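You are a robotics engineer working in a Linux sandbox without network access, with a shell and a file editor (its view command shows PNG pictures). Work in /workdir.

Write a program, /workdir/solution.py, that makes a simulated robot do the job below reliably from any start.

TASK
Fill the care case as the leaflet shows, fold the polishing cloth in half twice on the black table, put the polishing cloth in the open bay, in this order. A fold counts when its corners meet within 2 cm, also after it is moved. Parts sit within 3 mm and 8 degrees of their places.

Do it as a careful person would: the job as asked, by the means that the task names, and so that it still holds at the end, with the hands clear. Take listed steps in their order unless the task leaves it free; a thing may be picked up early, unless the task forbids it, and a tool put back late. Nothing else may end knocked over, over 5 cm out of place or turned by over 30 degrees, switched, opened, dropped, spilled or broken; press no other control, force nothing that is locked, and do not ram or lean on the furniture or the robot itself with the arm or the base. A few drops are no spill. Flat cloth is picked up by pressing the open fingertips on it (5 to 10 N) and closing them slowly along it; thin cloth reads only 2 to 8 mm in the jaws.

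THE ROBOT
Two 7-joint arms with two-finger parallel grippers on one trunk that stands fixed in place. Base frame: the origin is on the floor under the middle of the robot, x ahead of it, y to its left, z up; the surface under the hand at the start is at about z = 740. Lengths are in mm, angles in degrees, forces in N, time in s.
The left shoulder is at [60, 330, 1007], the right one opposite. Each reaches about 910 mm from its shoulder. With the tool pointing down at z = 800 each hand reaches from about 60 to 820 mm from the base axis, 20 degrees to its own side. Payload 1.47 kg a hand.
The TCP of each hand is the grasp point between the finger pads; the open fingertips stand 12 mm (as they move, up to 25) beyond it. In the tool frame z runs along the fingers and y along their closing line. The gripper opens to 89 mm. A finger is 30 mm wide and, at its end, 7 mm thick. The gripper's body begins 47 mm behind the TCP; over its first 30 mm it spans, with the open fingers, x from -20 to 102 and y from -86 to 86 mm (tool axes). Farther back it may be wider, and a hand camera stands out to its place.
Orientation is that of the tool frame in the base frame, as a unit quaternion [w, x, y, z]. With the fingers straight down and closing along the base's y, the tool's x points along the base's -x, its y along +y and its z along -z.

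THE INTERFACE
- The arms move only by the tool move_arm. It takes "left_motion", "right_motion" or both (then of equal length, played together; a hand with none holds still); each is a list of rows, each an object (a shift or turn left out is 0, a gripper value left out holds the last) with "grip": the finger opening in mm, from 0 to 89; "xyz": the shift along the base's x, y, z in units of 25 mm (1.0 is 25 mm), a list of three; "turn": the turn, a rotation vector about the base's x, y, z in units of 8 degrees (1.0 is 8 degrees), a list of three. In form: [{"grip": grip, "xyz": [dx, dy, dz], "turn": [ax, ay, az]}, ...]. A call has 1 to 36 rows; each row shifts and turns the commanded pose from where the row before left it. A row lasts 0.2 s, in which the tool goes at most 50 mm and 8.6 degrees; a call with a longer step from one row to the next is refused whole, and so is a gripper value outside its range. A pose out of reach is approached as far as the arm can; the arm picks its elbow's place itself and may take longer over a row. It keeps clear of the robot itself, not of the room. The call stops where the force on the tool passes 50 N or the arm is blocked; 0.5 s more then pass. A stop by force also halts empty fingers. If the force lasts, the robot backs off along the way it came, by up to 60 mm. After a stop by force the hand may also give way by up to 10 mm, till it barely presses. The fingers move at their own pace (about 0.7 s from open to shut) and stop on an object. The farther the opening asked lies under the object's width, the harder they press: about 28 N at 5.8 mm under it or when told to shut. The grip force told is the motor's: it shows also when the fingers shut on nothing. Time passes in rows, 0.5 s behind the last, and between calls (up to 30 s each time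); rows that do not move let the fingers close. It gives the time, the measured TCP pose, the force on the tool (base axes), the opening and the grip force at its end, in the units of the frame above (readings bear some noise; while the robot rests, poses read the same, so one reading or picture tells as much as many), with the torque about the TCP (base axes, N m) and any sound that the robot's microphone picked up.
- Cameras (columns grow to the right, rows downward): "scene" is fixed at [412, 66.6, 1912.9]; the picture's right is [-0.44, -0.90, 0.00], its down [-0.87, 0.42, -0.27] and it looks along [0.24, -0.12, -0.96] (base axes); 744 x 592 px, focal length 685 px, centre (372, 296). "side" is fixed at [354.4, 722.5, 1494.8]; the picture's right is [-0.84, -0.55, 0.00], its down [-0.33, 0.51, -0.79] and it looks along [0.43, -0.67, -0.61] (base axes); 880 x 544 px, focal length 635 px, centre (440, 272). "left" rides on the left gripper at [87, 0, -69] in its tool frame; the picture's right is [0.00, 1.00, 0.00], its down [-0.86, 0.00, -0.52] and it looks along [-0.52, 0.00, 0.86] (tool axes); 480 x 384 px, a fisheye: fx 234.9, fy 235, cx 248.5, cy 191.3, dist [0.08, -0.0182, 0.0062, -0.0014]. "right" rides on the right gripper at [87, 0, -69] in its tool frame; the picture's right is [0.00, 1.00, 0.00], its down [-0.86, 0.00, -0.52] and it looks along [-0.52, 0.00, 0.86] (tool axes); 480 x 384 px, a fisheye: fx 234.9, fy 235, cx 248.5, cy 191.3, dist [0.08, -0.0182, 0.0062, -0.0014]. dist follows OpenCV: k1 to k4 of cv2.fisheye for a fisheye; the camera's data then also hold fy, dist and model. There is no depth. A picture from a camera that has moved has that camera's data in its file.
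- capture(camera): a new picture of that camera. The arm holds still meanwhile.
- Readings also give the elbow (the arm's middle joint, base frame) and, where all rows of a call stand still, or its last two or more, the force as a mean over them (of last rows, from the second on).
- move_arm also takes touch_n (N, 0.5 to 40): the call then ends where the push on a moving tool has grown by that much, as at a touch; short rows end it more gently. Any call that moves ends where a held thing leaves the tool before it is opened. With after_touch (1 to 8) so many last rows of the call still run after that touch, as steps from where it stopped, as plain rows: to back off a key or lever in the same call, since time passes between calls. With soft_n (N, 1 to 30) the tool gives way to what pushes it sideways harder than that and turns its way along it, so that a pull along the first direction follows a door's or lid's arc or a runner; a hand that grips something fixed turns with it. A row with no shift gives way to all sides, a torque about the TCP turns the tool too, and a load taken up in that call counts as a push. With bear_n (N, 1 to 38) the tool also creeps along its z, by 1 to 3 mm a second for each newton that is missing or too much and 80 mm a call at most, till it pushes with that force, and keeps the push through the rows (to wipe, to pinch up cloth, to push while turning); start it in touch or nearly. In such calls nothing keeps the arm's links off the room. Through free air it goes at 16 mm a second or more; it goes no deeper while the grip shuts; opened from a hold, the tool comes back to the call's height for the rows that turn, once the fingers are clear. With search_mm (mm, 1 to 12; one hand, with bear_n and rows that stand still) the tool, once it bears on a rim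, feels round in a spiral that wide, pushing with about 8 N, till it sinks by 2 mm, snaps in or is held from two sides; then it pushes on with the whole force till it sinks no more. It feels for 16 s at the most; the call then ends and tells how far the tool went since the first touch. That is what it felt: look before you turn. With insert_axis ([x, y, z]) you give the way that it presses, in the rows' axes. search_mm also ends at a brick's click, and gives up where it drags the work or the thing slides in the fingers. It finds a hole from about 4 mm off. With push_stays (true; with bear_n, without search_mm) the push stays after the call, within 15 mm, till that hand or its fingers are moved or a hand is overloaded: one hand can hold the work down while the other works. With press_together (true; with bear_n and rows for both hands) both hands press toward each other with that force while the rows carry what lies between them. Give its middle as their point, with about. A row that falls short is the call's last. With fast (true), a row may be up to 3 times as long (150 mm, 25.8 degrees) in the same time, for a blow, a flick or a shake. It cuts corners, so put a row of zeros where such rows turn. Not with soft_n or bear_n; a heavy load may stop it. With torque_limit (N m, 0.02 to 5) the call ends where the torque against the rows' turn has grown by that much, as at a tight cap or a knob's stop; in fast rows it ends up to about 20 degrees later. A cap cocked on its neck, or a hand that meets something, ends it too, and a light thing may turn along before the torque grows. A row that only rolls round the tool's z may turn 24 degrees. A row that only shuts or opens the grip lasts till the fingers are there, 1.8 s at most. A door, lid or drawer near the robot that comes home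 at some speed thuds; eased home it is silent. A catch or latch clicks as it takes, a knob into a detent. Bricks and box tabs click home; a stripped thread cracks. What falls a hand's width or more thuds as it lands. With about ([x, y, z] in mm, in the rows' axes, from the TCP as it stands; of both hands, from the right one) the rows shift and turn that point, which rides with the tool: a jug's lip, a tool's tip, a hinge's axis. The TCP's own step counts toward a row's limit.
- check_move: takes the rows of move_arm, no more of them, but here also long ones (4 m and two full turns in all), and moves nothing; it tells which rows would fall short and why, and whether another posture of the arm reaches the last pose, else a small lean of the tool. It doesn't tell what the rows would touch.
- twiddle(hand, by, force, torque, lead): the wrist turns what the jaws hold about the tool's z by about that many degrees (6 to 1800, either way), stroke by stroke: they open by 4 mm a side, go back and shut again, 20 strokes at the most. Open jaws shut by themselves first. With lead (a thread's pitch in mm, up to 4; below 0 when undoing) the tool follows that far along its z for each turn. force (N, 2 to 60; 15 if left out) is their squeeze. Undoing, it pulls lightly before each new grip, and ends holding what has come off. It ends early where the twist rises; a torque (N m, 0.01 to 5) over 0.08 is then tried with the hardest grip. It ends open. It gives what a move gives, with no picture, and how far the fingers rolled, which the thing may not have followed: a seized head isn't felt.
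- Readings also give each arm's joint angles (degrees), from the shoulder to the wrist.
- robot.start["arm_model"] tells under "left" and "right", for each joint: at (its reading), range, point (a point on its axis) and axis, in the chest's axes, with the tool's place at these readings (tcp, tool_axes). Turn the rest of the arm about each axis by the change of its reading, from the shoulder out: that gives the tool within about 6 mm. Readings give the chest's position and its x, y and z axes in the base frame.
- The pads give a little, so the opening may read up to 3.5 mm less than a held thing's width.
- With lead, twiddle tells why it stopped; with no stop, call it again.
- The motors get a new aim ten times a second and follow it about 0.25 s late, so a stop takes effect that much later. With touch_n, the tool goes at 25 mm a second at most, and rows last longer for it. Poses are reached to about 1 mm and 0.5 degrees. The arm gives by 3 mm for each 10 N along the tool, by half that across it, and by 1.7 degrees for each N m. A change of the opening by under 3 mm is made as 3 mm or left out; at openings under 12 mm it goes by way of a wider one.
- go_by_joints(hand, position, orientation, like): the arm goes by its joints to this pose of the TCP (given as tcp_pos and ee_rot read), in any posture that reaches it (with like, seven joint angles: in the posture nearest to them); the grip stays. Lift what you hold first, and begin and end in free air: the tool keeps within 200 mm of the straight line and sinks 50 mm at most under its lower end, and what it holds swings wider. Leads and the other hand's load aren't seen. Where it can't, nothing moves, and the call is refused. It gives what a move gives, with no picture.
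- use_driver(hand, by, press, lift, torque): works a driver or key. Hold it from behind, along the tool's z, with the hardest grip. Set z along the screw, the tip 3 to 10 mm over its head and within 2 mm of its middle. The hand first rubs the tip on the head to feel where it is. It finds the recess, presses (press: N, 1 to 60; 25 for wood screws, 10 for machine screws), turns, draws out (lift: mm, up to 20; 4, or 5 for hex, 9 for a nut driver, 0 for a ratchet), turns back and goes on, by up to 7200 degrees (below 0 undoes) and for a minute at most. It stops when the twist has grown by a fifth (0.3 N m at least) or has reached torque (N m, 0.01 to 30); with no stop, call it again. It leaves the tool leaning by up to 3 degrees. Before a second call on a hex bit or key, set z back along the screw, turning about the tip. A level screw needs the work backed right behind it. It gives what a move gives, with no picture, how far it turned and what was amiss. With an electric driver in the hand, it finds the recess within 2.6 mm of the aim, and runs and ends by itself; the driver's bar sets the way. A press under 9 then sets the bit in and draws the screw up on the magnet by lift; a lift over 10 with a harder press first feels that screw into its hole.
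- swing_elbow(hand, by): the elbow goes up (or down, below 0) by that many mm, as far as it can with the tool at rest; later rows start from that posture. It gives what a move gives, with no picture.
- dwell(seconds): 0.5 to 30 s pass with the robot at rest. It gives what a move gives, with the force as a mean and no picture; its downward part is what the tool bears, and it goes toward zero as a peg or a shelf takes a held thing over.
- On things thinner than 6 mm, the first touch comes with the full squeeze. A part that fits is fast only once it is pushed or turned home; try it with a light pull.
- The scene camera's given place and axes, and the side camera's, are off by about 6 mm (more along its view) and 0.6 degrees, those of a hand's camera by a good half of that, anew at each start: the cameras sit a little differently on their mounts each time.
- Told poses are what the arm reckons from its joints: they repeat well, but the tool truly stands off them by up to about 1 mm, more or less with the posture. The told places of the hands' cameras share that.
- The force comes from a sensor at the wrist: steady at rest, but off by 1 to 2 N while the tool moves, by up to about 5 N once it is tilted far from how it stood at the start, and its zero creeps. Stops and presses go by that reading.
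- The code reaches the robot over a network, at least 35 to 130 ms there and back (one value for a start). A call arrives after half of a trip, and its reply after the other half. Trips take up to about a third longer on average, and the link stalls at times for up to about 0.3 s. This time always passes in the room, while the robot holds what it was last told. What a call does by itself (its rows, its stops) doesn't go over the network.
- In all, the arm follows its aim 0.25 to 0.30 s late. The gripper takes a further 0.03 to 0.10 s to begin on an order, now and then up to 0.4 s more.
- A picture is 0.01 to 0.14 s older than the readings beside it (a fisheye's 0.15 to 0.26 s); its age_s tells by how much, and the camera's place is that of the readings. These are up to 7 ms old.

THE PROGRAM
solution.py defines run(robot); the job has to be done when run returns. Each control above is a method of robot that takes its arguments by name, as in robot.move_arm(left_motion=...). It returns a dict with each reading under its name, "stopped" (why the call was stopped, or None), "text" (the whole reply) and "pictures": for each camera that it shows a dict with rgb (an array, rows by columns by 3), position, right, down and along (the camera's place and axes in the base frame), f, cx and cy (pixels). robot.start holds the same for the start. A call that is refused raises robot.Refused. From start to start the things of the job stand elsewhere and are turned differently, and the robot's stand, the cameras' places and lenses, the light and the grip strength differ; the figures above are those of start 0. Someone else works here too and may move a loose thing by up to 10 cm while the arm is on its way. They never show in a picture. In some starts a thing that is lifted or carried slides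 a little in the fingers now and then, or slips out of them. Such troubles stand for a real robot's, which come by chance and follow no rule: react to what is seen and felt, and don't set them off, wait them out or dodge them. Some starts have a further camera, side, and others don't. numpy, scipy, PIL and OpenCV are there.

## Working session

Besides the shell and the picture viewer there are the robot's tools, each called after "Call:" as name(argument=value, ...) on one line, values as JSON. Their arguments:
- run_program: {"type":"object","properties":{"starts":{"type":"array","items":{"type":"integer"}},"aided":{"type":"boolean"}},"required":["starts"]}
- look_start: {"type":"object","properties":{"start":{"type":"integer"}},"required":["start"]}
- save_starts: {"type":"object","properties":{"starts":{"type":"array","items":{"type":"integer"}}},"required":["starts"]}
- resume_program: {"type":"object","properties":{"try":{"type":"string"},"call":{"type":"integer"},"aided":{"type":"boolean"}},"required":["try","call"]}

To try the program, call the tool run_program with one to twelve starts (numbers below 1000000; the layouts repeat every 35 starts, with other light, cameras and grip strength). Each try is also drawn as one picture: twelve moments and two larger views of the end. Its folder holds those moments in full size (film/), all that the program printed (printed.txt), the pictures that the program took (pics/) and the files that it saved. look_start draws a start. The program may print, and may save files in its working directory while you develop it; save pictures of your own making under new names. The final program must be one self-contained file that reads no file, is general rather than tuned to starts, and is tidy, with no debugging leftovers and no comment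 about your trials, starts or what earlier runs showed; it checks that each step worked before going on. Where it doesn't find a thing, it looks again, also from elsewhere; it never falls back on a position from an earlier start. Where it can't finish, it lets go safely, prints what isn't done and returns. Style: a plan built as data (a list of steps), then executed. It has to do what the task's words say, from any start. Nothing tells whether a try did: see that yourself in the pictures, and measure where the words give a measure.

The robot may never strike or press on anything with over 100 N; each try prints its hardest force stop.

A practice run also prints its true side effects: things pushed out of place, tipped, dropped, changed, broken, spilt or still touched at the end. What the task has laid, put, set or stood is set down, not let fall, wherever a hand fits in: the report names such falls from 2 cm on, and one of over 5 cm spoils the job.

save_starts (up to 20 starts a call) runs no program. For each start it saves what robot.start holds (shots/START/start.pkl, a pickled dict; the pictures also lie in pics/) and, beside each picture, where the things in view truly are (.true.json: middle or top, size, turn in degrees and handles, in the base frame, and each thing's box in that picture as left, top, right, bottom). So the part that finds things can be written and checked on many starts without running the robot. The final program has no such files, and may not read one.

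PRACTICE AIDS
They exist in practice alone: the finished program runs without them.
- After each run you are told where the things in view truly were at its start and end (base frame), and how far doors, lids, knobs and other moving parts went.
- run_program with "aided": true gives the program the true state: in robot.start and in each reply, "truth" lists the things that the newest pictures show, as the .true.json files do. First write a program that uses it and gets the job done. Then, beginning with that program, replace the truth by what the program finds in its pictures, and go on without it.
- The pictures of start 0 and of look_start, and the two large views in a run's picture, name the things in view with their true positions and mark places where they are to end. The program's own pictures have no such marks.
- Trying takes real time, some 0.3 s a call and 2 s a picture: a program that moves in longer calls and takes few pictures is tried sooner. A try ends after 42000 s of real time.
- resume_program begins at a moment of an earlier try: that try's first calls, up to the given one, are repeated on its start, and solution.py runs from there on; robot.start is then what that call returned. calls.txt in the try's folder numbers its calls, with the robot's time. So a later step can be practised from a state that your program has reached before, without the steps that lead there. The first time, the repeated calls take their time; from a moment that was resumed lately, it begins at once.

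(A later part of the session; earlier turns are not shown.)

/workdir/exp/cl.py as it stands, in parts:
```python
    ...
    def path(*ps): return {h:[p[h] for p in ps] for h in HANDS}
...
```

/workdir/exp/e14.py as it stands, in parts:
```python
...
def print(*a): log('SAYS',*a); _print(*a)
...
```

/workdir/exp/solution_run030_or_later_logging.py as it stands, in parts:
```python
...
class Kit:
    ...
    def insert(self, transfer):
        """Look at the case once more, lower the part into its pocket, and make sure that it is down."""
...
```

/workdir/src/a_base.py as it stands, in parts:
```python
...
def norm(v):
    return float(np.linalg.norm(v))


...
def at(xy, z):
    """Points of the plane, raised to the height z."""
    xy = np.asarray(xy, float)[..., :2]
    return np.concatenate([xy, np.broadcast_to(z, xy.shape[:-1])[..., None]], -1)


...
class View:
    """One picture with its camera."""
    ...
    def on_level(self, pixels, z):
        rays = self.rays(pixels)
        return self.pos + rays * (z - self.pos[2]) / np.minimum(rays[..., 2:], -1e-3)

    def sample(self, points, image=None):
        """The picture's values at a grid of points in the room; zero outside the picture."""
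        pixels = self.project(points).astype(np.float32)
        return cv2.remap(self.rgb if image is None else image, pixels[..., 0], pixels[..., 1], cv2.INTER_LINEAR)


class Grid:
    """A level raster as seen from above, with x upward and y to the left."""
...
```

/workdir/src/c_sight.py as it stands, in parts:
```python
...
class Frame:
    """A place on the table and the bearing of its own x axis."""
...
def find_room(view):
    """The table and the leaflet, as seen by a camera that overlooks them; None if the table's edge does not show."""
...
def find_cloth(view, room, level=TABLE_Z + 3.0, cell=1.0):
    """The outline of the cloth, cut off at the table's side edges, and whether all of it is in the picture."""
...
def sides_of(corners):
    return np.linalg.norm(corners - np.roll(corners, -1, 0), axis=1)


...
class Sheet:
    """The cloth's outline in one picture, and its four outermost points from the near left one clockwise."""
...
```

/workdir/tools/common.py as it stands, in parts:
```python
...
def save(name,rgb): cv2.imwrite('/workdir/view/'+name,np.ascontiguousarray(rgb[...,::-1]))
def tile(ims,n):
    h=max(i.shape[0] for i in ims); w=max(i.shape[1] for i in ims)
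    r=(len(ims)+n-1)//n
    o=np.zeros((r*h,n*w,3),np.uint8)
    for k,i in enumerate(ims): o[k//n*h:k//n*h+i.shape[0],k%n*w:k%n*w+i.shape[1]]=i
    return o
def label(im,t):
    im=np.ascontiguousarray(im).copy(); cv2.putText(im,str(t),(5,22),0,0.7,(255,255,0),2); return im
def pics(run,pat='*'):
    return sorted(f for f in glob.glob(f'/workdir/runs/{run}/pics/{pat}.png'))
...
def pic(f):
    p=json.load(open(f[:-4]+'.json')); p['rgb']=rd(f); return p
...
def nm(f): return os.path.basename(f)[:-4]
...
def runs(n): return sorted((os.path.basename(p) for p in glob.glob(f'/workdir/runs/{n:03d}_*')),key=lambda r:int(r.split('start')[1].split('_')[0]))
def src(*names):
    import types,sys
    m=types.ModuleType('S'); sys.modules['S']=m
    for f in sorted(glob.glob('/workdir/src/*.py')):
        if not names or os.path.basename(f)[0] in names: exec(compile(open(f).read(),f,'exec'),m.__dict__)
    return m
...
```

View /workdir/runs/036_start260/film.png

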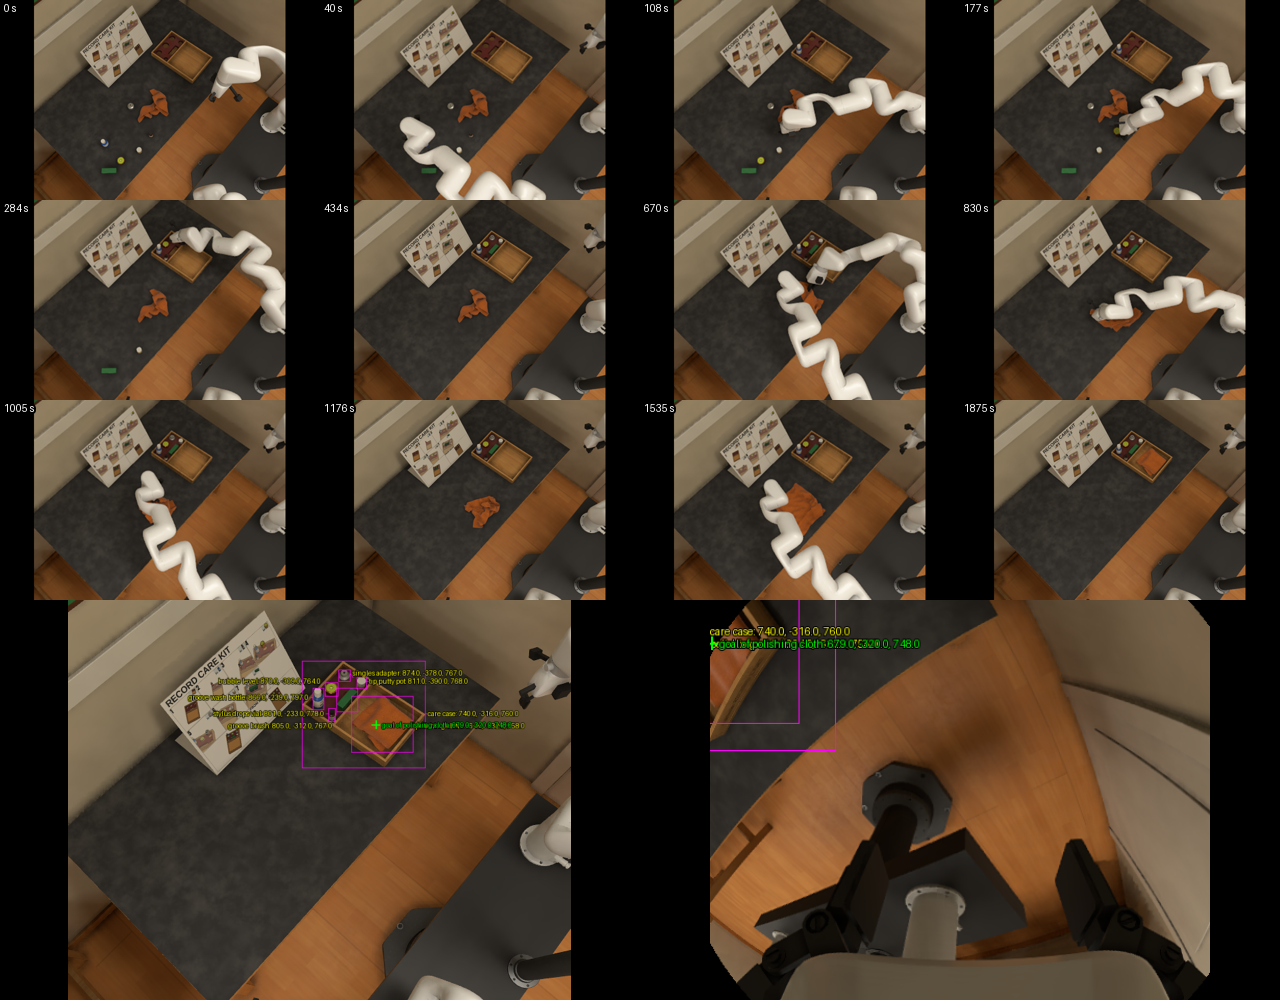

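```bash
cd /workdir; ls runs/036_start260/pics | grep png | tail -22; tail -90 runs/036_start260/calls.txt | cut -c1-150; sed -n 1,60p tools/common.py
```

```text
641_right.png
664_right.png
687_right.png
711_right.png
736_right.png
753_right.png
778_right.png
788_right.png
797_right.png
807_right.png
818_right.png
827_right.png
837_right.png
852_right.png
859_right.png
867_right.png
877_right.png
888_right.png
896_right.png
904_right.png
906_right.png
923_right.png
771 1688.5 s move_arm
772 1692.3 s move_arm
773 1693.7 s move_arm
774 1697.3 s move_arm
775 1697.3 s capture
776 1702.5 s move_arm
777 1703.5 s move_arm
778 1707.9 s move_arm
779 1709.3 s move_arm
780 1711.5 s move_arm
781 1714.1 s move_arm
782 1717.5 s move_arm
783 1718.7 s move_arm
784 1720.6 s move_arm
785 1722.0 s move_arm
786 1726.2 s move_arm
787 1727.6 s move_arm
788 1730.4 s move_arm
789 1730.4 s capture
790 1733.2 s move_arm
791 1734.2 s move_arm
792 1740.2 s move_arm
793 1741.6 s move_arm
794 1743.0 s move_arm
795 1745.9 s move_arm
796 1746.0 s capture
797 1749.5 s move_arm
798 1750.5 s move_arm
799 1751.5 s move_arm
800 1754.5 s move_arm
801 1755.9 s move_arm
802 1757.3 s move_arm
803 1760.0 s move_arm
804 1760.1 s capture
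805 1760.6 s check_move
806 1760.6 s check_move
807 1764.8 s move_arm
808 1769.9 s move_arm
809 1772.4 s move_arm
810 1774.8 s move_arm
811 1774.9 s check_move
812 1777.5 s move_arm
813 1780.7 s move_arm
814 1780.7 s capture
815 1784.1 s move_arm
816 1785.3 s move_arm
817 1786.7 s move_arm
818 1788.0 s move_arm
819 1789.2 s move_arm
820 1792.6 s move_arm
821 1794.2 s go_by_joints
822 1795.4 s move_arm
823 1799.8 s move_arm
824 1799.8 s capture
825 1803.9 s move_arm
826 1804.9 s move_arm
827 1805.8 s move_arm
828 1813.4 s move_arm
829 1814.8 s move_arm
830 1816.2 s move_arm
831 1820.2 s move_arm
832 1820.2 s capture
833 1824.2 s move_arm
834 1825.2 s move_arm
835 1826.2 s move_arm
836 1829.6 s move_arm
837 1831.0 s move_arm
838 1832.4 s move_arm
839 1835.8 s move_arm
840 1835.8 s capture
841 1839.2 s move_arm
842 1839.3 s capture
843 1839.9 s check_move
844 1839.9 s check_move
845 1843.3 s move_arm
846 1845.1 s move_arm
847 1847.5 s move_arm
848 1849.8 s move_arm
849 1852.6 s move_arm
850 1854.4 s move_arm
851 1854.5 s check_move
852 1858.9 s move_arm
853 1863.5 s move_arm
854 1865.6 s move_arm
855 1866.9 s move_arm
856 1868.3 s move_arm
857 1869.5 s move_arm
858 1871.3 s move_arm
859 1871.3 s capture
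860 1874.5 s move_arm
import pickle, json, glob, os, numpy as np, cv2
def load(s): return pickle.load(open(f'/workdir/shots/{s}/start.pkl','rb'))
def truth(s):
    out={}
    for f in sorted(glob.glob(f'/workdir/shots/{s}/pics/*.true.json')):
        for t in json.load(open(f))['things']: out.setdefault(t['name'],t)
    return out
def save(name,rgb): cv2.imwrite('/workdir/view/'+name,np.ascontiguousarray(rgb[...,::-1]))
def tile(ims,n):
    h=max(i.shape[0] for i in ims); w=max(i.shape[1] for i in ims)
    r=(len(ims)+n-1)//n
    o=np.zeros((r*h,n*w,3),np.uint8)
    for k,i in enumerate(ims): o[k//n*h:k//n*h+i.shape[0],k%n*w:k%n*w+i.shape[1]]=i
    return o
def label(im,t):
    im=np.ascontiguousarray(im).copy(); cv2.putText(im,str(t),(5,22),0,0.7,(255,255,0),2); return im
def pics(run,pat='*'):
    return sorted(f for f in glob.glob(f'/workdir/runs/{run}/pics/{pat}.png'))
def rd(f): return cv2.imread(f)[...,::-1].copy()
def pic(f):
    p=json.load(open(f[:-4]+'.json')); p['rgb']=rd(f); return p
def zoom(im,k): return cv2.resize(im,None,fx=k,fy=k,interpolation=cv2.INTER_CUBIC if k>1 else cv2.INTER_AREA)
def nm(f): return os.path.basename(f)[:-4]
def obs(run):
    out=[]
    for f in sorted(glob.glob(f'/workdir/runs/{run}/obs/*.pkl')):
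        o=pickle.load(open(f,'rb')); o['pic']['rgb']=rd(f'/workdir/runs/{run}/pics/'+o['file']); o['k']=int(f[-7:-4]); o['run']=run
        o['T']={t['name']:t for t in o['truth']}; out.append(o)
    return out
def runs(n): return sorted((os.path.basename(p) for p in glob.glob(f'/workdir/runs/{n:03d}_*')),key=lambda r:int(r.split('start')[1].split('_')[0]))
def src(*names):
    import types,sys
    m=types.ModuleType('S'); sys.modules['S']=m
    for f in sorted(glob.glob('/workdir/src/*.py')):
        if not names or os.path.basename(f)[0] in names: exec(compile(open(f).read(),f,'exec'),m.__dict__)
    return m
def top(S,o,half=220,cell=1.0,z=743,centre=None,mark=True,gamma=.8):
    v=S.View(o['pic']); c=o['T'].get('polishing cloth')
    if o.get('mount') is not None: v=v.remounted(o['mount'])
    g=S.Grid(centre if centre is not None else c['centre'],half,cell)
    im=v.sample(S.at(g.xy,z)); im=((im/255.)**gamma*255).astype(np.uint8)
    if mark and c:
        for i,p in enumerate(c['own_corners']):
            u=g.pixel(v.on_level(v.project(p),z)).astype(int); cv2.circle(im,tuple(u.tolist()),4,(0,255,255),1); cv2.putText(im,str(i),tuple((u+5).tolist()),0,.4,(0,255,255))
    return label(im,f"{o['run'].split('start')[1]}:{o['k']} {o['tag']}")
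```

```bash
cd /workdir; cat > tools/v36.py <<'E'
import sys; sys.path.insert(0,'tools')
from common import *
S=src('a','b','c')
run=sys.argv[1]; n=int(sys.argv[2])
fs=pics(run,'*_right')[-n:]
ims=[]
for f in fs:
    p=pic(f); v=S.View(p)
    c=v.on_level(np.array([248.5,170.0]),744.0)[:2]
    g=S.Grid(c,230,1.3)
    im=v.sample(S.at(g.xy,744)); im=((im/255.)**.7*255).astype(np.uint8)
    ims.append(label(im,nm(f)))
save('a.png',tile(ims,4))
E
python tools/v36.py 036_start260 16
```

```text
(no output)
```

View /workdir/view/a.png

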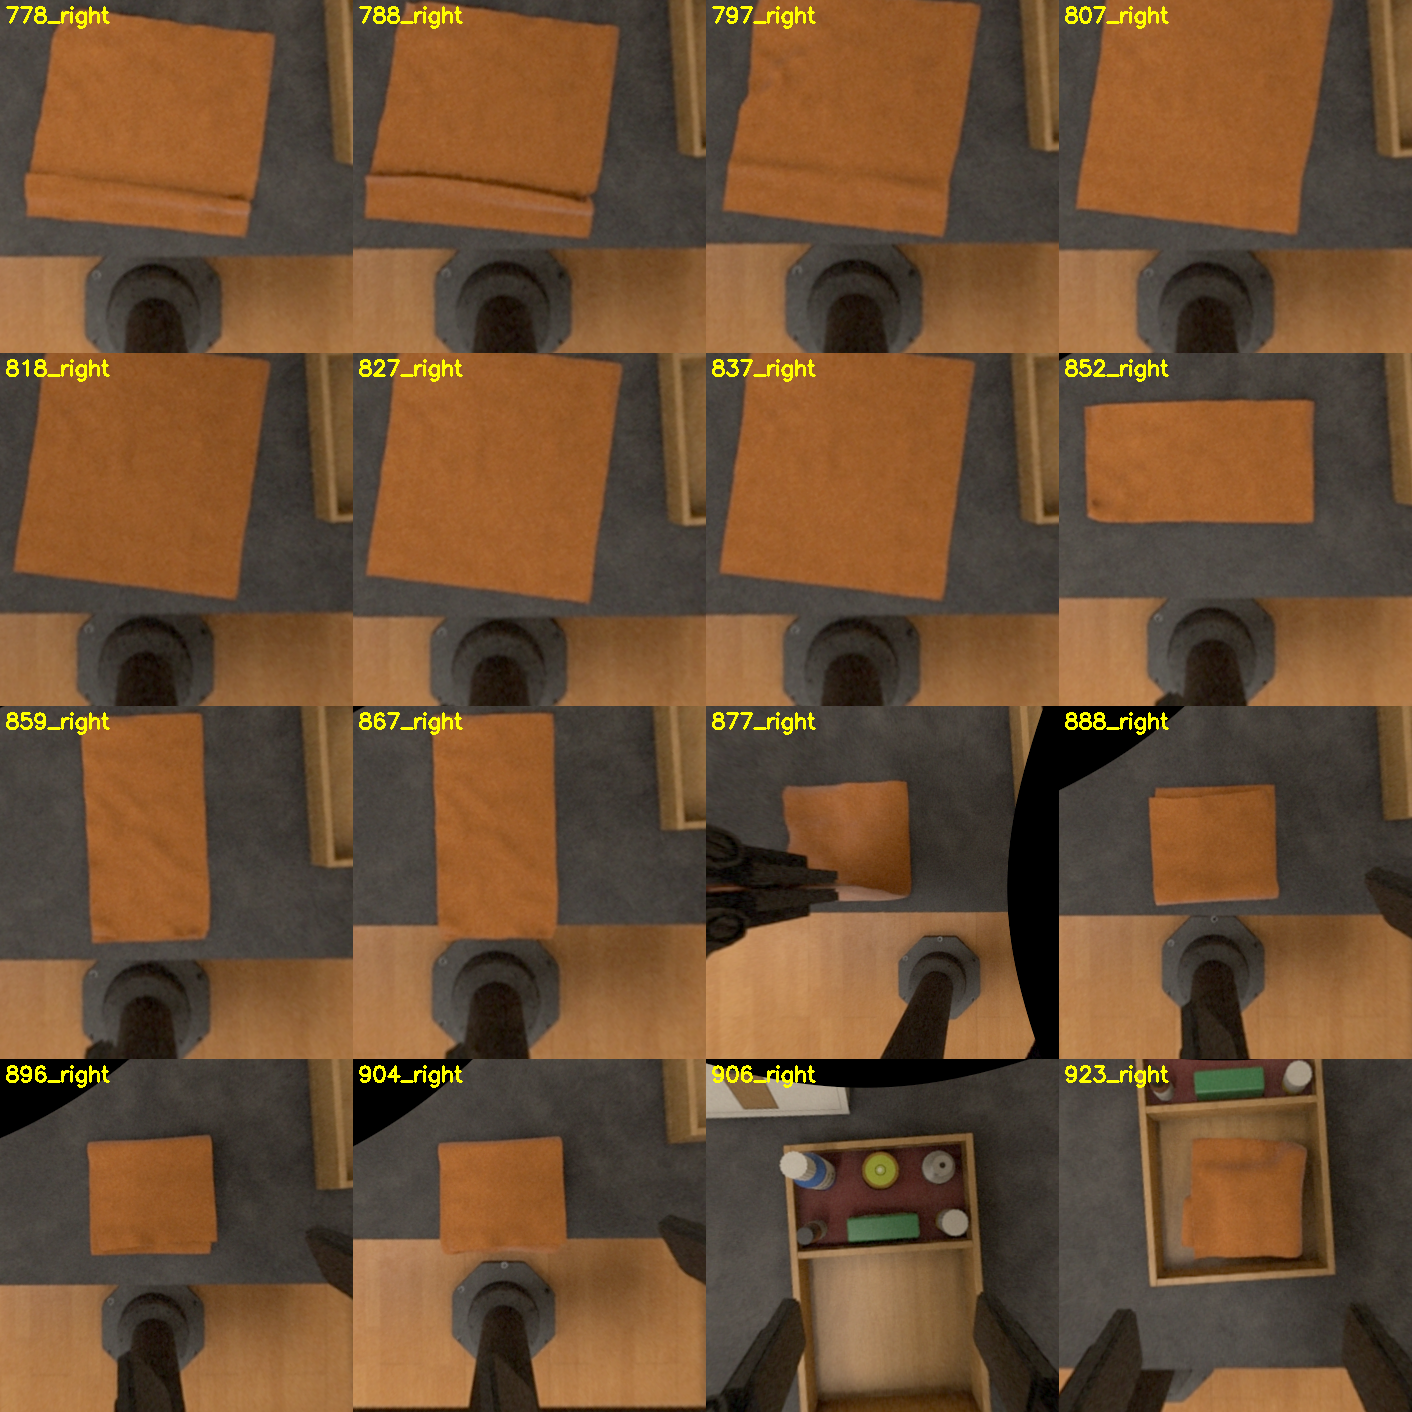

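```bash
cd /workdir; grep -n "^def \|^class " src/c_sight.py src/c_sight2.py src/a_base.py; sed -n '/^def find_cloth/,/^def find_edge/p' src/c_sight.py; sed -n '/^class Sheet/,$p' src/c_sight.py; ls runs | grep -c .; for r in 031 033 035 036; do ls -d runs/${r}_* | tr '\n' ' '; echo; done
```

```text
src/c_sight.py:13:class Frame:
src/c_sight.py:43:class Room:
src/c_sight.py:79:def tinted(view):
src/c_sight.py:87:def colour_masks(colours):
src/c_sight.py:100:def disc(radius):
src/c_sight.py:104:def outlines(mask, grid, close=0.0, trim=0.0):
src/c_sight.py:112:def area(outline):
src/c_sight.py:116:def box_around(outline):
src/c_sight.py:122:def find_room(view):
src/c_sight.py:135:def find_leaflet(paper, grid, near):
src/c_sight.py:149:def find_case(view, room):
src/c_sight.py:163:def edge_pixels(view, image, points, normals, reach):
src/c_sight.py:173:def case_edges(parts):
src/c_sight.py:198:def slide_to_insert(view, case):
src/c_sight.py:207:def fit_case(views, case, missing, calibrate=False):
src/c_sight.py:235:def find_edge(view, edge):
src/c_sight.py:250:def find_cloth(view, room, level=TABLE_Z + 3.0, cell=1.0):
src/c_sight.py:274:class Corner:
src/c_sight.py:282:def evenly(outline):
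src/c_sight.py:290:def fitted_line(points):
src/c_sight.py:296:def crossing(*lines):
src/c_sight.py:300:def sides_of(corners):
src/c_sight.py:304:def diagonals_of(corners):
src/c_sight.py:308:def misfit(corners, sizes):
src/c_sight.py:314:class Sheet:
src/c_sight2.py:6:class Paint:
src/c_sight2.py:34:class Placement:
src/c_sight2.py:55:class Part:
src/c_sight2.py:120:class Sight:
src/c_sight2.py:130:def commonness(tones, sample):
src/c_sight2.py:139:def against_table(tones, sample):
src/c_sight2.py:146:def evidence(part, upright, tones, sample):
src/c_sight2.py:161:class Window:
src/c_sight2.py:230:class Find:
src/c_sight2.py:236:def climb(score, placement, freedoms, steps):
src/c_sight2.py:253:def level_freedoms(part, placement):
src/c_sight2.py:257:def settle(sight, part, guess):
src/c_sight2.py:264:def sharpen(sight, part, placement):
src/c_sight2.py:270:def likely_spots(sight, room, part, tilt, grid):
src/c_sight2.py:285:def find_near(sight, room, part, tilt, xy, play=14.0):
src/c_sight2.py:293:def end_for_end(sight, part, placement):
src/c_sight2.py:299:def shows_felt(sight, part, placement):
src/c_sight2.py:308:def credit(sights, part, find):
src/c_sight2.py:315:def spot_parts(sight, room, tilts, known, grid):
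src/c_sight2.py:330:def cross_bearings(sights, part, placements):
src/c_sight2.py:339:def fit_level(sights, part, guess):
src/c_sight2.py:347:def triangulate(sights, part, guesses):
src/a_base.py:24:class Trouble(Exception):
src/a_base.py:30:def norm(v):
src/a_base.py:34:def unit(v):
src/a_base.py:38:def heading(degrees):
src/a_base.py:42:def bearing(v):
src/a_base.py:46:def wrap(degrees, period=360.0):
src/a_base.py:50:def across(v):
src/a_base.py:54:def at(xy, z):
src/a_base.py:60:def tip_length(gap):
src/a_base.py:66:class Pose:
src/a_base.py:115:class View:
src/a_base.py:177:class Grid:
def find_cloth(view, room, level=TABLE_Z + 3.0, cell=1.0):
    """The outline of the cloth, cut off at the table's side edges, and whether all of it is in the picture."""
    grid = room.grid(cell)
    colours = view.sample(at(grid.xy, level), tinted(view))
    redness = colours[..., 0] - colours[..., 2]
    masks = colour_masks(colours)
    ahead, over_floor = grid.xy[:, 0, 0] - room.near, room.inside(grid.xy) < 4.0
    on_table = masks["cloth"] | masks["sheen"] & room.free(grid.xy, 14.0)
    if on_table.any():
        shaded_wall = (room.case.outside(grid.xy, CASE_HALF) < 8.0) & (redness < 0.6 * np.percentile(redness[on_table], 70))
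        on_table &= ~shaded_wall
    overhang = masks["surely cloth"] & (ahead[:, None] < 4.0) & on_table[(ahead > 6.0) & (ahead < 12.0)].all(0)
    patches = outlines(np.where(over_floor, overhang, on_table), grid, close=3.0, trim=2.0)
    if not patches or area(patches[0]) < 4000.0:
        return None, False
    surely = np.zeros(grid.shape, np.uint8)
    cv2.fillPoly(surely, [np.round(grid.pixel(patches[0])).astype(np.int32)], 1)
    reach = disc(3.0 / cell + 1)
    fringe = (cv2.dilate(surely, reach) > 0) & (redness > np.maximum(0.5 * cv2.dilate(redness, reach), 0.4))
    outline = outlines(np.where(over_floor, surely, fringe | (cv2.erode(surely, reach) > 0)), grid, close=2.0)[0]
    return outline, bool(view.shows(at(outline, level)).all())


@dataclass(frozen=True)
class Corner:
    """A point of the cloth's outline, the way it points, and how much it looks like one of the cloth's own corners."""
    xy: np.ndarray
    out: np.ndarray
    score: float
    along: int


def evenly(outline):
    """The outline, smoothed, with a point on each millimetre."""
    ring = ndimage.gaussian_filter1d(outline, 1.5, axis=0, mode="wrap")
    ring = np.vstack([ring, ring[:1]])
    gone = np.concatenate([[0.0], np.cumsum(np.linalg.norm(np.diff(ring, axis=0), axis=1))])
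    return np.stack([np.interp(np.arange(gone[-1]), gone, ring[:, k]) for k in (0, 1)], -1)


def fitted_line(points):
    middle = points.mean(0)
    way = np.linalg.svd(points - middle, full_matrices=False)[2][0]
    return middle, way * np.sign(way @ (points[-1] - points[0]))


def crossing(*lines):
    return np.linalg.solve([across(way) for _, way in lines], [point @ across(way) for point, way in lines])


def sides_of(corners):
    return np.linalg.norm(corners - np.roll(corners, -1, 0), axis=1)


def diagonals_of(corners):
    return np.linalg.norm(corners[:2] - corners[2:], axis=1)


def misfit(corners, sizes):
    """How far the sides and diagonals between four corners are from those of the best fitting one of these rectangles."""
    return min(max(np.abs(sides_of(corners) - np.tile(size, 2)).max(), 0.7 * np.abs(diagonals_of(corners) - norm(size)).max())
               for size in sizes)


class Sheet:
    """The cloth's outline in one picture, and its four outermost points from the near left one clockwise."""

    def __init__(self, view, outline):
        self.view, self.outline, self.ring = view, outline, evenly(outline)
        box = box_around(outline)[0]
        self.frame = Frame(box.xy, wrap(box.yaw, 90.0))
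        self.tips = outline[np.argmax(self.frame.to_local(outline) @ [[-1, 1, 1, -1], [1, 1, -1, -1]], 0)]
        self.sides = sides_of(self.tips)
        self.cover = area(outline) / CLOTH.prod()
        moments = cv2.moments(outline.astype(np.float32))
        self.centre = np.array([moments["m10"], moments["m01"]]) / moments["m00"]

    def edge(self, k, begin, end):
        """The line along a part of the side that begins at tip k."""
        first, last = self.tips[k], self.tips[(k + 1) % 4]
        share = (self.ring - first) @ (last - first) / max(norm(last - first), 1.0) ** 2
        close = np.abs((self.ring - first) @ across(unit(last - first))) < 30.0
        points = self.ring[close & (share > begin) & (share < end)]
        if len(points) < 10:
            raise Trouble("the cloth has no straight sides")
        return fitted_line(points)

    @cached_property
    def vertices(self):
        """Where the lines along the four sides meet, which is more exact than the tips of a rectangle."""
        lines = [self.edge(k, 0.1, 0.9) for k in range(4)]
        return np.array([crossing(lines[k - 1], lines[k]) for k in range(4)])

    @cached_property
    def whole_tips(self):
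        """The tips, with small dog-ears made up for."""
        try:
            sharp = np.array([crossing(self.edge(k - 1, 0.65, 0.93), self.edge(k, 0.07, 0.35)) for k in range(4)])
        except Trouble:
            return self.tips
        blunt = np.linalg.norm(sharp - self.tips, axis=1, keepdims=True)
        return np.where((blunt > 7.5) & (blunt < 17.0), self.tips + 0.75 * (sharp - self.tips), self.tips)

    @property
    def has_dog_ear(self):
        """Whether a corner is turned in so far that it would not meet the others."""
        return np.linalg.norm(self.whole_tips - self.tips, axis=1).max() > 8.0

    @cached_property
    def dog_ears(self):
        """For each turned-in corner of a cloth that is otherwise spread: where it belongs, and how far the cloth ends from there."""
        try:
            sharp = np.array([crossing(self.edge(k - 1, 0.6, 0.85), self.edge(k, 0.15, 0.4)) for k in range(4)])
        except Trouble:
            return {}
        depths = np.linalg.norm(sharp[:, None] - self.ring, axis=-1).min(1)
        return {k: (sharp[k], depths[k]) for k in range(4) if 10.0 < depths[k] < 45.0 and self.cover > 0.9}

    @property
    def lacks(self):
        """What each side lacks of its length in the flat cloth."""
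        return min((np.tile(size, 2) - sides_of(self.whole_tips) for size in (CLOTH, CLOTH[::-1])), key=norm)

    @property
    def shear(self):
        """By how much the diagonal from the near left corner is the longer one."""
        return np.subtract(*diagonals_of(self.whole_tips))

    @property
    def slack(self):
        return np.abs(self.lacks).sum() + abs(self.shear) / 2

    @cached_property
    def shade(self):
        return np.log(cv2.GaussianBlur(tinted(self.view)[..., :2].sum(-1), (0, 0), 0.7) + 0.1)

    @cached_property
    def bends(self):
        back, on = self.ring - np.roll(self.ring, 14, 0), np.roll(self.ring, -14, 0) - self.ring
        return np.degrees(np.arctan2(back[:, 0] * on[:, 1] - back[:, 1] * on[:, 0], (back * on).sum(1)))

    def evenness(self, tip, ways):
        """One where the wedge between two ways from a point is evenly lit, as a single flat layer is."""
        steps = np.stack(np.meshgrid(*[np.arange(5.0, 50.0, 2.0)] * 2), -1)
        shades = self.view.sample(at(tip + steps @ ways, TABLE_Z + 3.0), self.shade)[steps.sum(-1) < 62.0]
        return np.exp(-max(np.subtract(*np.percentile(shades, [97, 3])) - 0.1, 0.0) / 0.35)

    def corners(self):
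        """The outline's points; an own corner is square and sharp, has straight edges and lies in one even layer."""
        ring, corners = self.ring, []
        for i in np.flatnonzero((self.bends == ndimage.maximum_filter1d(self.bends, 25, mode="wrap")) & (self.bends > 30.0)):
            sides = [np.take(ring, i + way * np.arange(5, 90), 0, mode="wrap") for way in (-1, 1)]
            lines = [fitted_line(side[:26]) for side in sides]
            ways = np.array([way for _, way in lines])
            angle = np.degrees(np.arccos(np.clip(ways[0] @ ways[1], -1.0, 1.0)))
            if not 20.0 < angle < 150.0 or not self.view.shows(at(ring[i], TABLE_Z)):
                continue
            strays = [np.abs((side - p) @ across(way)) > 2.0 + 0.08 * np.arange(len(side)) for side, (p, way) in zip(sides, lines)]
            runs = np.minimum([5.0 + np.argmax(np.append(stray, True)) for stray in strays], 80.0)
            tip = crossing(*lines)
            blunt = norm(tip - ring[i])
            score = (max(np.exp(-((angle - 90.0) / 25.0) ** 2), 0.35 * (angle < 90.0)) * np.prod(runs / 80.0) ** 0.6
                     * np.exp(-max(blunt - 3.5, 0.0) / 4.0) * self.evenness(tip, ways))
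            corners.append(Corner(ring[i] + unit(tip - ring[i]) * min(blunt, 2.0), -unit(ways.sum(0)), score, i))
        return corners

    def hem_points(self, corner, way):
        """Places on the hem that runs counterclockwise (way 1) or clockwise from a corner, as if it ended there."""
        index = (corner.along + way * np.arange(int(CLOTH.min()))) % len(self.ring)
        run = np.argmax(np.append(np.abs(self.bends[index[24:]]) > 22.0, True)) + 30
        for length in range(min(run, len(index) - 1), 150, -25):
            tip, back = self.ring[index[length]], unit(self.ring[index[length - 40]] - self.ring[index[length - 5]])
            ways = np.array([back, -way * across(back)])
            yield Corner(tip, -unit(ways.sum(0)), self.evenness(tip, ways) * (length / 300.0) ** 1.5, index[length])
class Sheet:
    """The cloth's outline in one picture, and its four outermost points from the near left one clockwise."""

    def __init__(self, view, outline):
        self.view, self.outline, self.ring = view, outline, evenly(outline)
        box = box_around(outline)[0]
        self.frame = Frame(box.xy, wrap(box.yaw, 90.0))
        self.tips = outline[np.argmax(self.frame.to_local(outline) @ [[-1, 1, 1, -1], [1, 1, -1, -1]], 0)]
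        self.sides = sides_of(self.tips)
        self.cover = area(outline) / CLOTH.prod()
        moments = cv2.moments(outline.astype(np.float32))
        self.centre = np.array([moments["m10"], moments["m01"]]) / moments["m00"]

    def edge(self, k, begin, end):
        """The line along a part of the side that begins at tip k."""
        first, last = self.tips[k], self.tips[(k + 1) % 4]
        share = (self.ring - first) @ (last - first) / max(norm(last - first), 1.0) ** 2
        close = np.abs((self.ring - first) @ across(unit(last - first))) < 30.0
        points = self.ring[close & (share > begin) & (share < end)]
        if len(points) < 10:
            raise Trouble("the cloth has no straight sides")
        return fitted_line(points)

    @cached_property
    def vertices(self):
        """Where the lines along the four sides meet, which is more exact than the tips of a rectangle."""
        lines = [self.edge(k, 0.1, 0.9) for k in range(4)]
        return np.array([crossing(lines[k - 1], lines[k]) for k in range(4)])

    @cached_property
    def whole_tips(self):
        """The tips, with small dog-ears made up for."""
        try:
            sharp = np.array([crossing(self.edge(k - 1, 0.65, 0.93), self.edge(k, 0.07, 0.35)) for k in range(4)])
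        except Trouble:
            return self.tips
        blunt = np.linalg.norm(sharp - self.tips, axis=1, keepdims=True)
        return np.where((blunt > 7.5) & (blunt < 17.0), self.tips + 0.75 * (sharp - self.tips), self.tips)

    @property
    def has_dog_ear(self):
        """Whether a corner is turned in so far that it would not meet the others."""
        return np.linalg.norm(self.whole_tips - self.tips, axis=1).max() > 8.0

    @cached_property
    def dog_ears(self):
        """For each turned-in corner of a cloth that is otherwise spread: where it belongs, and how far the cloth ends from there."""
        try:
            sharp = np.array([crossing(self.edge(k - 1, 0.6, 0.85), self.edge(k, 0.15, 0.4)) for k in range(4)])
        except Trouble:
            return {}
        depths = np.linalg.norm(sharp[:, None] - self.ring, axis=-1).min(1)
        return {k: (sharp[k], depths[k]) for k in range(4) if 10.0 < depths[k] < 45.0 and self.cover > 0.9}

    @property
    def lacks(self):
        """What each side lacks of its length in the flat cloth."""
        return min((np.tile(size, 2) - sides_of(self.whole_tips) for size in (CLOTH, CLOTH[::-1])), key=norm)

    @property
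    def shear(self):
        """By how much the diagonal from the near left corner is the longer one."""
        return np.subtract(*diagonals_of(self.whole_tips))

    @property
    def slack(self):
        return np.abs(self.lacks).sum() + abs(self.shear) / 2

    @cached_property
    def shade(self):
        return np.log(cv2.GaussianBlur(tinted(self.view)[..., :2].sum(-1), (0, 0), 0.7) + 0.1)

    @cached_property
    def bends(self):
        back, on = self.ring - np.roll(self.ring, 14, 0), np.roll(self.ring, -14, 0) - self.ring
        return np.degrees(np.arctan2(back[:, 0] * on[:, 1] - back[:, 1] * on[:, 0], (back * on).sum(1)))

    def evenness(self, tip, ways):
        """One where the wedge between two ways from a point is evenly lit, as a single flat layer is."""
        steps = np.stack(np.meshgrid(*[np.arange(5.0, 50.0, 2.0)] * 2), -1)
        shades = self.view.sample(at(tip + steps @ ways, TABLE_Z + 3.0), self.shade)[steps.sum(-1) < 62.0]
        return np.exp(-max(np.subtract(*np.percentile(shades, [97, 3])) - 0.1, 0.0) / 0.35)

    def corners(self):
        """The outline's points; an own corner is square and sharp, has straight edges and lies in one even layer."""
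        ring, corners = self.ring, []
        for i in np.flatnonzero((self.bends == ndimage.maximum_filter1d(self.bends, 25, mode="wrap")) & (self.bends > 30.0)):
            sides = [np.take(ring, i + way * np.arange(5, 90), 0, mode="wrap") for way in (-1, 1)]
            lines = [fitted_line(side[:26]) for side in sides]
            ways = np.array([way for _, way in lines])
            angle = np.degrees(np.arccos(np.clip(ways[0] @ ways[1], -1.0, 1.0)))
            if not 20.0 < angle < 150.0 or not self.view.shows(at(ring[i], TABLE_Z)):
                continue
            strays = [np.abs((side - p) @ across(way)) > 2.0 + 0.08 * np.arange(len(side)) for side, (p, way) in zip(sides, lines)]
            runs = np.minimum([5.0 + np.argmax(np.append(stray, True)) for stray in strays], 80.0)
            tip = crossing(*lines)
            blunt = norm(tip - ring[i])
            score = (max(np.exp(-((angle - 90.0) / 25.0) ** 2), 0.35 * (angle < 90.0)) * np.prod(runs / 80.0) ** 0.6
                     * np.exp(-max(blunt - 3.5, 0.0) / 4.0) * self.evenness(tip, ways))
            corners.append(Corner(ring[i] + unit(tip - ring[i]) * min(blunt, 2.0), -unit(ways.sum(0)), score, i))
        return corners

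    def hem_points(self, corner, way):
        """Places on the hem that runs counterclockwise (way 1) or clockwise from a corner, as if it ended there."""
        index = (corner.along + way * np.arange(int(CLOTH.min()))) % len(self.ring)
        run = np.argmax(np.append(np.abs(self.bends[index[24:]]) > 22.0, True)) + 30
        for length in range(min(run, len(index) - 1), 150, -25):
            tip, back = self.ring[index[length]], unit(self.ring[index[length - 40]] - self.ring[index[length - 5]])
            ways = np.array([back, -way * across(back)])
            yield Corner(tip, -unit(ways.sum(0)), self.evenness(tip, ways) * (length / 300.0) ** 1.5, index[length])
282
runs/031_start239 runs/031_start240 runs/031_start241 runs/031_start242 runs/031_start243 runs/031_start244 runs/031_start245 runs/031_start246 runs/031_start247 runs/031_start249 runs/031_start250 runs/031_start251 
runs/033_start108 runs/033_start134 runs/033_start143 runs/033_start169 runs/033_start204 runs/033_start239 runs/033_start274 runs/033_start29 runs/033_start38 runs/033_start64 runs/033_start73 runs/033_start99 
runs/035_start309 runs/035_start318 runs/035_start344 runs/035_start353 runs/035_start379 runs/035_start388 runs/035_start414 runs/035_start423 runs/035_start449 runs/035_start458 runs/035_start484 runs/035_start493 
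runs/036_start252 runs/036_start253 runs/036_start254 runs/036_start255 runs/036_start256 runs/036_start257 runs/036_start258 runs/036_start259 runs/036_start260 runs/036_start261 runs/036_start262 runs/036_start263 
```

```bash
cd /workdir; cat exp/e14.py exp/e15.py; ls runs/035_start353 runs/035_start353/obs | head -20; sed -n '/^class Room/,/^def /p' src/c_sight.py
```

```text
# logging only; works without aid
import time, os, pickle, traceback
LOG=open('log.txt','w'); T0=time.time()
def log(*a): _print(*a,file=LOG,flush=True)
_print=print
def print(*a): log('SAYS',*a); _print(*a)
def r0(a,n=0): return np.round(np.asarray(a,float),n).astype(int if n==0 else float).tolist()
_Body=Body
class Body(_Body):
    k=0; truth=[]
    def send(s,rows,**kw):
        st=super().send(rows,**kw); n=s.now
        extra=[l for l in n['text'].split('\n') if not l.startswith(('left_','right_','time','chest')) and 'allow a turn' not in l]
        who=[f.name for f in traceback.extract_stack()[:-1] if f.name not in('move','set_grip','_play','<genexpr>','g','press','rub','carry_both')][-1]
        log(f"  [{n['time']:.1f} r{time.time()-T0:.0f}] {who}",*[f"{h[0]} {r0(n[h+'_tcp_pos'],1)} y{s.measured(h).yaw:.0f} l{norm(s.measured(h).lean):.0f} F{n[h+'_force']} g{n[h+'_finger_gap']} J{r0(n[h+'_joint angles'])}".replace(', ',',') for h in rows],' '.join(extra)[:170])
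        return st
    def look(s,camera,tag=''):
        r=s.robot.capture(camera=camera); s.k+=1
        p=r['pictures'][camera]
        tag=tag or [f.name for f in traceback.extract_stack()[:-1] if f.name not in('look_from','g')][-1]
        os.makedirs('obs',exist_ok=True)
        try:
            pickle.dump(dict(pic={k:v for k,v in p.items() if k!='rgb'},file=sorted(f for f in os.listdir('pics') if f.endswith(camera+'.png'))[-1],cam=camera,tag=tag,truth=r.get('truth',[]),now={k:v for k,v in s.now.items() if k not in('pictures','truth','text','arm_model')},mount=s.mount.get(camera),room=globals().get('CC') and CC.bench.room and dict(near=CC.bench.room.near,left=CC.bench.room.left,case=(CC.bench.room.case.xy,CC.bench.room.case.yaw))),open(f'obs/{s.k:03d}.pkl','wb'))
        except Exception as e: log('  LOGERR',repr(e))
        log(f'  pic {s.k} {camera} {tag}')
        v=View(p)
        return v.remounted(s.mount[camera]) if camera in HANDS else v
def W(cls,name,after):
    f=getattr(cls,name)
    def g(s,*a,**k):
        r=f(s,*a,**k)
        try: after(s,r,*a)
        except Exception as e: log('  LOGERR',name,repr(e))
        return r
    g.__name__=name; setattr(cls,name,g)
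def hs(g): return g and [f"{h[0]}:{r0(x.pose.tip()[:2])} c{x.cost}{'+' if x.way>0 else '-'} l{norm(x.pose.lean):.0f}" for h,x in g.holds.items()]+list(g.aside)
def pl(p): return f'{r0(p.pos,1)} tilt {p.tilt:.0f}'
W(Cloth,'choose_grasp',lambda s,r:log('CHOSE',hs(r)))
W(Cloth,'pinch',lambda s,r,p,*a:log('  PINCH',r0(a,1),[s.body.gap(h) for h in p]))
W(Cloth,'hang',lambda s,r,t:log('HANG',round(r),[s.body.gap(h) for h in HANDS]))
W(Cloth,'smooth',lambda s,r:log('SMOOTHED patience',s.patience))
W(Cloth,'fetch',lambda s,r:log('FETCH'))
W(Cloth,'rub',lambda s,r,g,st,f:f==3.0 and log('PULL',[r0(p.tip()[:2]-s.middle) for p in st[0][1].values()]))
W(Cloth,'clamp_lean',lambda s,r,g:log('LEAN',r,list(g)))
W(Cloth,'clamp',lambda s,r,c,*e:log('CLAMP',r,{h:(r0(v),s.body.gap(h)) for h,v in c[r[0]].items()}))
W(Cloth,'far_end',lambda s,r,*a:log('FAR',r0(r,1),r0(s.edge.to_local(s.body.aim[s.hand].tip()))))
W(Cloth,'landings',lambda s,r,*a:log('LANDINGS',[(a,r0(bearing(b)-s.bay.yaw),r0(c[-1].yaw),r0(c[-1].lean)) for a,b,c in r]))
W(Cloth,'slide_to_edge',lambda s,r,*a:log('SLID',a))
W(Cloth,'survey',lambda s,r:log('SEEN',s.layers,r0(sides_of(r.tips)),'whole',r0(sides_of(r.whole_tips)),'D',round(r.shear),round(r.cover,2),'pic',s.body.k,f"t{s.body.now['time']:.0f} r{time.time()-T0:.0f}"))
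W(Cloth,'halve',lambda s,r:log('OPEN SIDE',s.open_side))
W(Bench,'find_case',lambda s,r:log('CASE',r0(s.room.case.xy,1),r0(s.room.case.yaw,1),'near',round(s.room.near,1),'left',round(s.room.left,1)))
W(Kit,'measure',lambda s,r,h,p,*a:log('MEASURE',p.name,h,r,p in s.places and pl(s.places[p])))
W(Kit,'take',lambda s,r,t:log('TOOK',t.grip.part.name,t.hand,t.grip.pitch,t.into_case,s.body.gap(t.hand)))
W(Kit,'sink',lambda s,r,*a:log('SINK',round(r,1)))
W(Kit,'press_on',lambda s,r,spot,pose:log('PRESS',round(r,1),'lean',r0(norm(pose.lean))))
W(Kit,'shove',lambda s,r,h,p:log('SHOVE',h,p.name))
_attempt=attempt
def attempt(action,name,*rem):
    fn=getattr(getattr(action,'func',action),'__name__','')
    def a():
        try: return action()
        except Trouble: raise
        except Exception: log('BUG',traceback.format_exc()); raise
    r=_attempt(a,name,*rem)
    if fn in('advance','halve','quarter','stow','centre_in_bay','take_stock'): log('DID',name,f't{BB.now["time"]:.0f} r{time.time()-T0:.0f}')
    if fn in('overhangs',) and r: log('OVERHANGS',r0(CC.corners),'edge',r0(CC.edge.xy,1))
    return r
_cinit=Cloth.__init__
def cinit(s,bench):
    global CC,BB
    _cinit(s,bench); CC=s; BB=bench.body
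Cloth.__init__=cinit
N=int(os.getcwd().split('start')[1].split('_')[0])
_ov=Bench.overviews
def ov(s):
    for k,(c,v) in enumerate(_ov(s)):
        if k>={99:1,134:2,38:1,73:3}.get(N,0): log('OVERVIEW',k,c); yield c,v
Bench.overviews=ov
def tr(s):
    t={x['name']:x for x in s.body.last_truth}.get('polishing cloth')
    if t:
        c=np.array(t['own_corners']); return f"TRUE {r0([norm(a-b) for a,b in itertools.combinations(c,2)])} local {r0(s.edge.to_local(c)-[0,0,740])}"
class Spy:
    def __init__(s,r): s.r=r
    def __getattr__(s,k): return getattr(s.r,k)
    def capture(s,**k):
        r=s.r.capture(**k); BB.last_truth=r.get('truth',[]); return r
_run=run
def run(robot): _run(Spy(robot))
W(Cloth,'survey',lambda s,r:s.layers>1 and log('   ',tr(s)))
W(Cloth,'far_end',lambda s,r,*a:log('   ',tr(s)))
runs/035_start353:
calls.txt
film
film.png
log.txt
obs
pics
printed.txt
solution.py

runs/035_start353/obs:
001.pkl
002.pkl
003.pkl
004.pkl
005.pkl
006.pkl
007.pkl
008.pkl
009.pkl
class Room:
    """The table's edges, the foot line of the standing leaflet, and the case."""
    near: float
    right: float
    left: float
    leaflet: Frame = None
    case: Frame = None

    def grid(self, cell):
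        return Grid([self.near + 300.0, (self.left + self.right) / 2], np.array([340.0, 660.0]), cell)

    def inside(self, xy):
        """How far points are from the nearest of the table's near and side edges."""
        return np.minimum(xy[..., 0] - self.near, np.minimum(xy[..., 1] - self.right, self.left - xy[..., 1]))

    def off_leaflet(self, points):
        """How far points are from the leaflet, whose face leans back from its foot."""
        if self.leaflet is None:
            return np.full(points.shape[:-1], 999.0)
        deep, side, z = np.moveaxis(self.leaflet.to_local(points), -1, 0)
        front = (z - TABLE_Z) * LEAFLET_DEPTH / 2 / LEAFLET_HEIGHT - deep
        return np.max([front, np.abs(side) - LEAFLET_HALF, z - TABLE_Z - LEAFLET_HEIGHT], 0)

    def free(self, xy, margin=0.0):
        """Where the bare table top is."""
        return ((self.inside(xy) > margin) & (self.case.outside(xy, CASE_HALF) > margin)
                & (self.off_leaflet(at(xy, TABLE_Z)) > margin))

    def support(self, xy, part):
        """The height of what a part at this place rests on."""
        local = self.case.to_local(xy)
        if self.case.outside(xy, CASE_HALF) > 0.0:
            return TABLE_Z
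        return FLOOR_Z if local[1] < DIVIDER_Y or norm(local - part.pocket) < 4.0 else INSERT_Z


def tinted(view):
```

```bash
cd /workdir; cat > tools/v37.py <<'E'
import sys; sys.path.insert(0,'tools')
from common import *
S=src('a','b','c')
out=[]; ims=[]
for n in map(int,sys.argv[1:]):
  for run in runs(n):
    try:
        sc=S.View(pic(pics(run,'*_scene')[0])); room=S.find_room(sc)
    except Exception as e: print(run,'no room',e); continue
    room.case=S.Frame(np.array([3000.,3000.]),0.)
    seq=[]
    for f in pics(run,'*_right')[-16:]:
        v=S.View(pic(f))
        try:
            o,w=S.find_cloth(v,room,746.4)
            if o is None: continue
            seq.append((f,v,S.Sheet(v,o),w))
        except Exception as e: pass
    half=[k for k,s in enumerate(seq) if .42<s[2].cover<.56 and max(s[2].sides)>250]
    if not half: print(run,'none'); continue
    q=[s for s in seq[half[-1]+1:] if s[3] and .19<s[2].cover<.32 and abs(s[1].position[2]-1040)<45]
    if not q: print(run,'no q',[(round(s[2].cover,2),round(s[1].position[2])) for s in seq]); continue
    f,v,sh,_=q[0]
    g=S.Grid(sh.centre,100,0.8)
    im=v.sample(S.at(g.xy,746.4)); im=((im/255.)**.7*255).astype(np.uint8)
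    ims.append(label(im,run.split('start')[1]))
    hv=seq[half[-1]-1][2] if len(half)>1 else seq[half[-1]][2]
    print(run,nm(f),'tips',np.round(sh.sides).astype(int),'vert',np.round(S.sides_of(sh.vertices)).astype(int),'cover %.3f'%sh.cover,'blunt',np.round(np.linalg.norm(sh.vertices-sh.tips,axis=1)).astype(int),'halved',np.round(S.sides_of(hv.vertices)).astype(int))
    out.append((run,f))
save('a.png',tile(ims,6)); pickle.dump(out,open('view/q.pkl','wb'))
E
sed -n 115,135p src/a_base.py; python tools/v37.py 31 36 2>&1 | tail -40
```

```text
class View:
    """One picture with its camera."""

    def __init__(self, picture):
        self.rgb = np.asarray(picture["rgb"])
        self.pos = np.array(picture["position"], float)
        axes = np.array([picture[k] for k in ("right", "down", "along")], float).T
        self.axes = Rotation.from_matrix(axes).as_matrix()
        self.focal = np.array([picture["f"], picture.get("fy", picture["f"])], float)
        self.centre = np.array([picture["cx"], picture["cy"]], float)
        self.dist = np.array(picture["dist"], float) if picture.get("model") == "fisheye" else None

    def remounted(self, fix):
        """The same picture with its camera shifted (mm) and turned (degrees) about its own axes."""
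        view = copy.copy(self)
        view.pos = self.pos + self.axes @ fix[:3]
        view.axes = self.axes @ Rotation.from_rotvec(fix[3:], degrees=True).as_matrix()
        return view

    def _bend(self, angle):
        return angle * np.polyval([*self.dist[::-1], 1.0], angle ** 2)
031_start239 none
Traceback (most recent call last):
  File "/workdir/tools/v37.py", line 21, in <module>
    q=[s for s in seq[half[-1]+1:] if s[3] and .19<s[2].cover<.32 and abs(s[1].position[2]-1040)<45]
                                                                          ^^^^^^^^^^^^^
AttributeError: 'View' object has no attribute 'position'
```

```bash
cd /workdir; sed -i 's/\.position\[2\]/.pos[2]/g' tools/v37.py; python tools/v37.py 31 36 2>&1 | tail -40
```

```text
031_start239 none
031_start240 786_right tips [140 151 143 150] vert [141 152 146 154] cover 0.236 blunt [2 1 3 2] halved [288 152 286 152]
031_start241 401_right tips [145 154 145 157] vert [148 158 147 159] cover 0.252 blunt [3 3 1 4] halved [296 156 294 156]
031_start242 445_right tips [144 156 146 161] vert [148 160 149 161] cover 0.257 blunt [4 3 2 3] halved [296 156 298 158]
031_start243 397_right tips [142 156 145 157] vert [146 156 146 160] cover 0.248 blunt [2 2 1 2] halved [294 154 294 155]
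031_start244 517_right tips [154 140 151 145] vert [159 143 155 145] cover 0.243 blunt [2 3 1 3] halved [310 143 308 140]
031_start245 492_right tips [165 141 161 154] vert [160 152 162 152] cover 0.264 blunt [1 6 8 4] halved [318 144 317 148]
031_start246 442_right tips [150 157 149 161] vert [151 159 150 165] cover 0.263 blunt [2 1 2 3] halved [299 158 304 160]
031_start247 390_right tips [142 150 143 161] vert [142 156 148 161] cover 0.248 blunt [4 5 4 4] halved [296 157 294 158]
031_start249 396_right tips [141 153 143 156] vert [143 157 144 157] cover 0.244 blunt [3 0 4 2] halved [290 153 293 154]
031_start250 479_right tips [143 159 146 159] vert [148 162 149 160] cover 0.257 blunt [4 3 3 4] halved [295 159 295 156]
031_start251 378_right tips [144 154 143 159] vert [147 156 149 160] cover 0.252 blunt [2 1 3 3] halved [295 158 295 157]
036_start252 428_right tips [145 156 145 159] vert [147 159 146 160] cover 0.253 blunt [3 1 2 2] halved [295 156 297 156]
036_start253 408_right tips [143 155 142 154] vert [143 155 145 157] cover 0.243 blunt [1 1 2 2] halved [290 156 293 155]
036_start254 580_right tips [142 152 144 154] vert [143 156 146 157] cover 0.244 blunt [3 2 4 4] halved [292 156 288 155]
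036_start255 471_right tips [152 141 155 144] vert [154 146 155 146] cover 0.243 blunt [2 1 5 2] halved [301 146 305 141]
036_start256 396_right tips [144 153 148 158] vert [147 157 150 160] cover 0.253 blunt [2 1 3 2] halved [294 154 299 157]
036_start257 488_right tips [142 154 145 155] vert [144 155 147 159] cover 0.246 blunt [3 2 1 1] halved [294 148 293 157]
036_start258 389_right tips [141 154 141 154] vert [144 155 144 158] cover 0.242 blunt [3 0 3 5] halved [291 154 290 155]
036_start259 398_right tips [143 156 143 159] vert [144 156 148 162] cover 0.250 blunt [2 1 5 2] halved [293 155 297 156]
036_start260 888_right tips [147 151 144 154] vert [147 162 145 157] cover 0.251 blunt [ 3 10  1  1] halved [290 155 292 152]
036_start261 395_right tips [145 153 149 159] vert [148 156 151 159] cover 0.254 blunt [3 1 2 3] halved [293 155 291 155]
036_start262 534_right tips [143 156 143 156] vert [146 158 146 158] cover 0.249 blunt [1 2 3 3] halved [292 155 291 154]
036_start263 494_right tips [143 159 145 157] vert [145 161 147 159] cover 0.252 blunt [2 2 0 2] halved [292 156 294 155]
```

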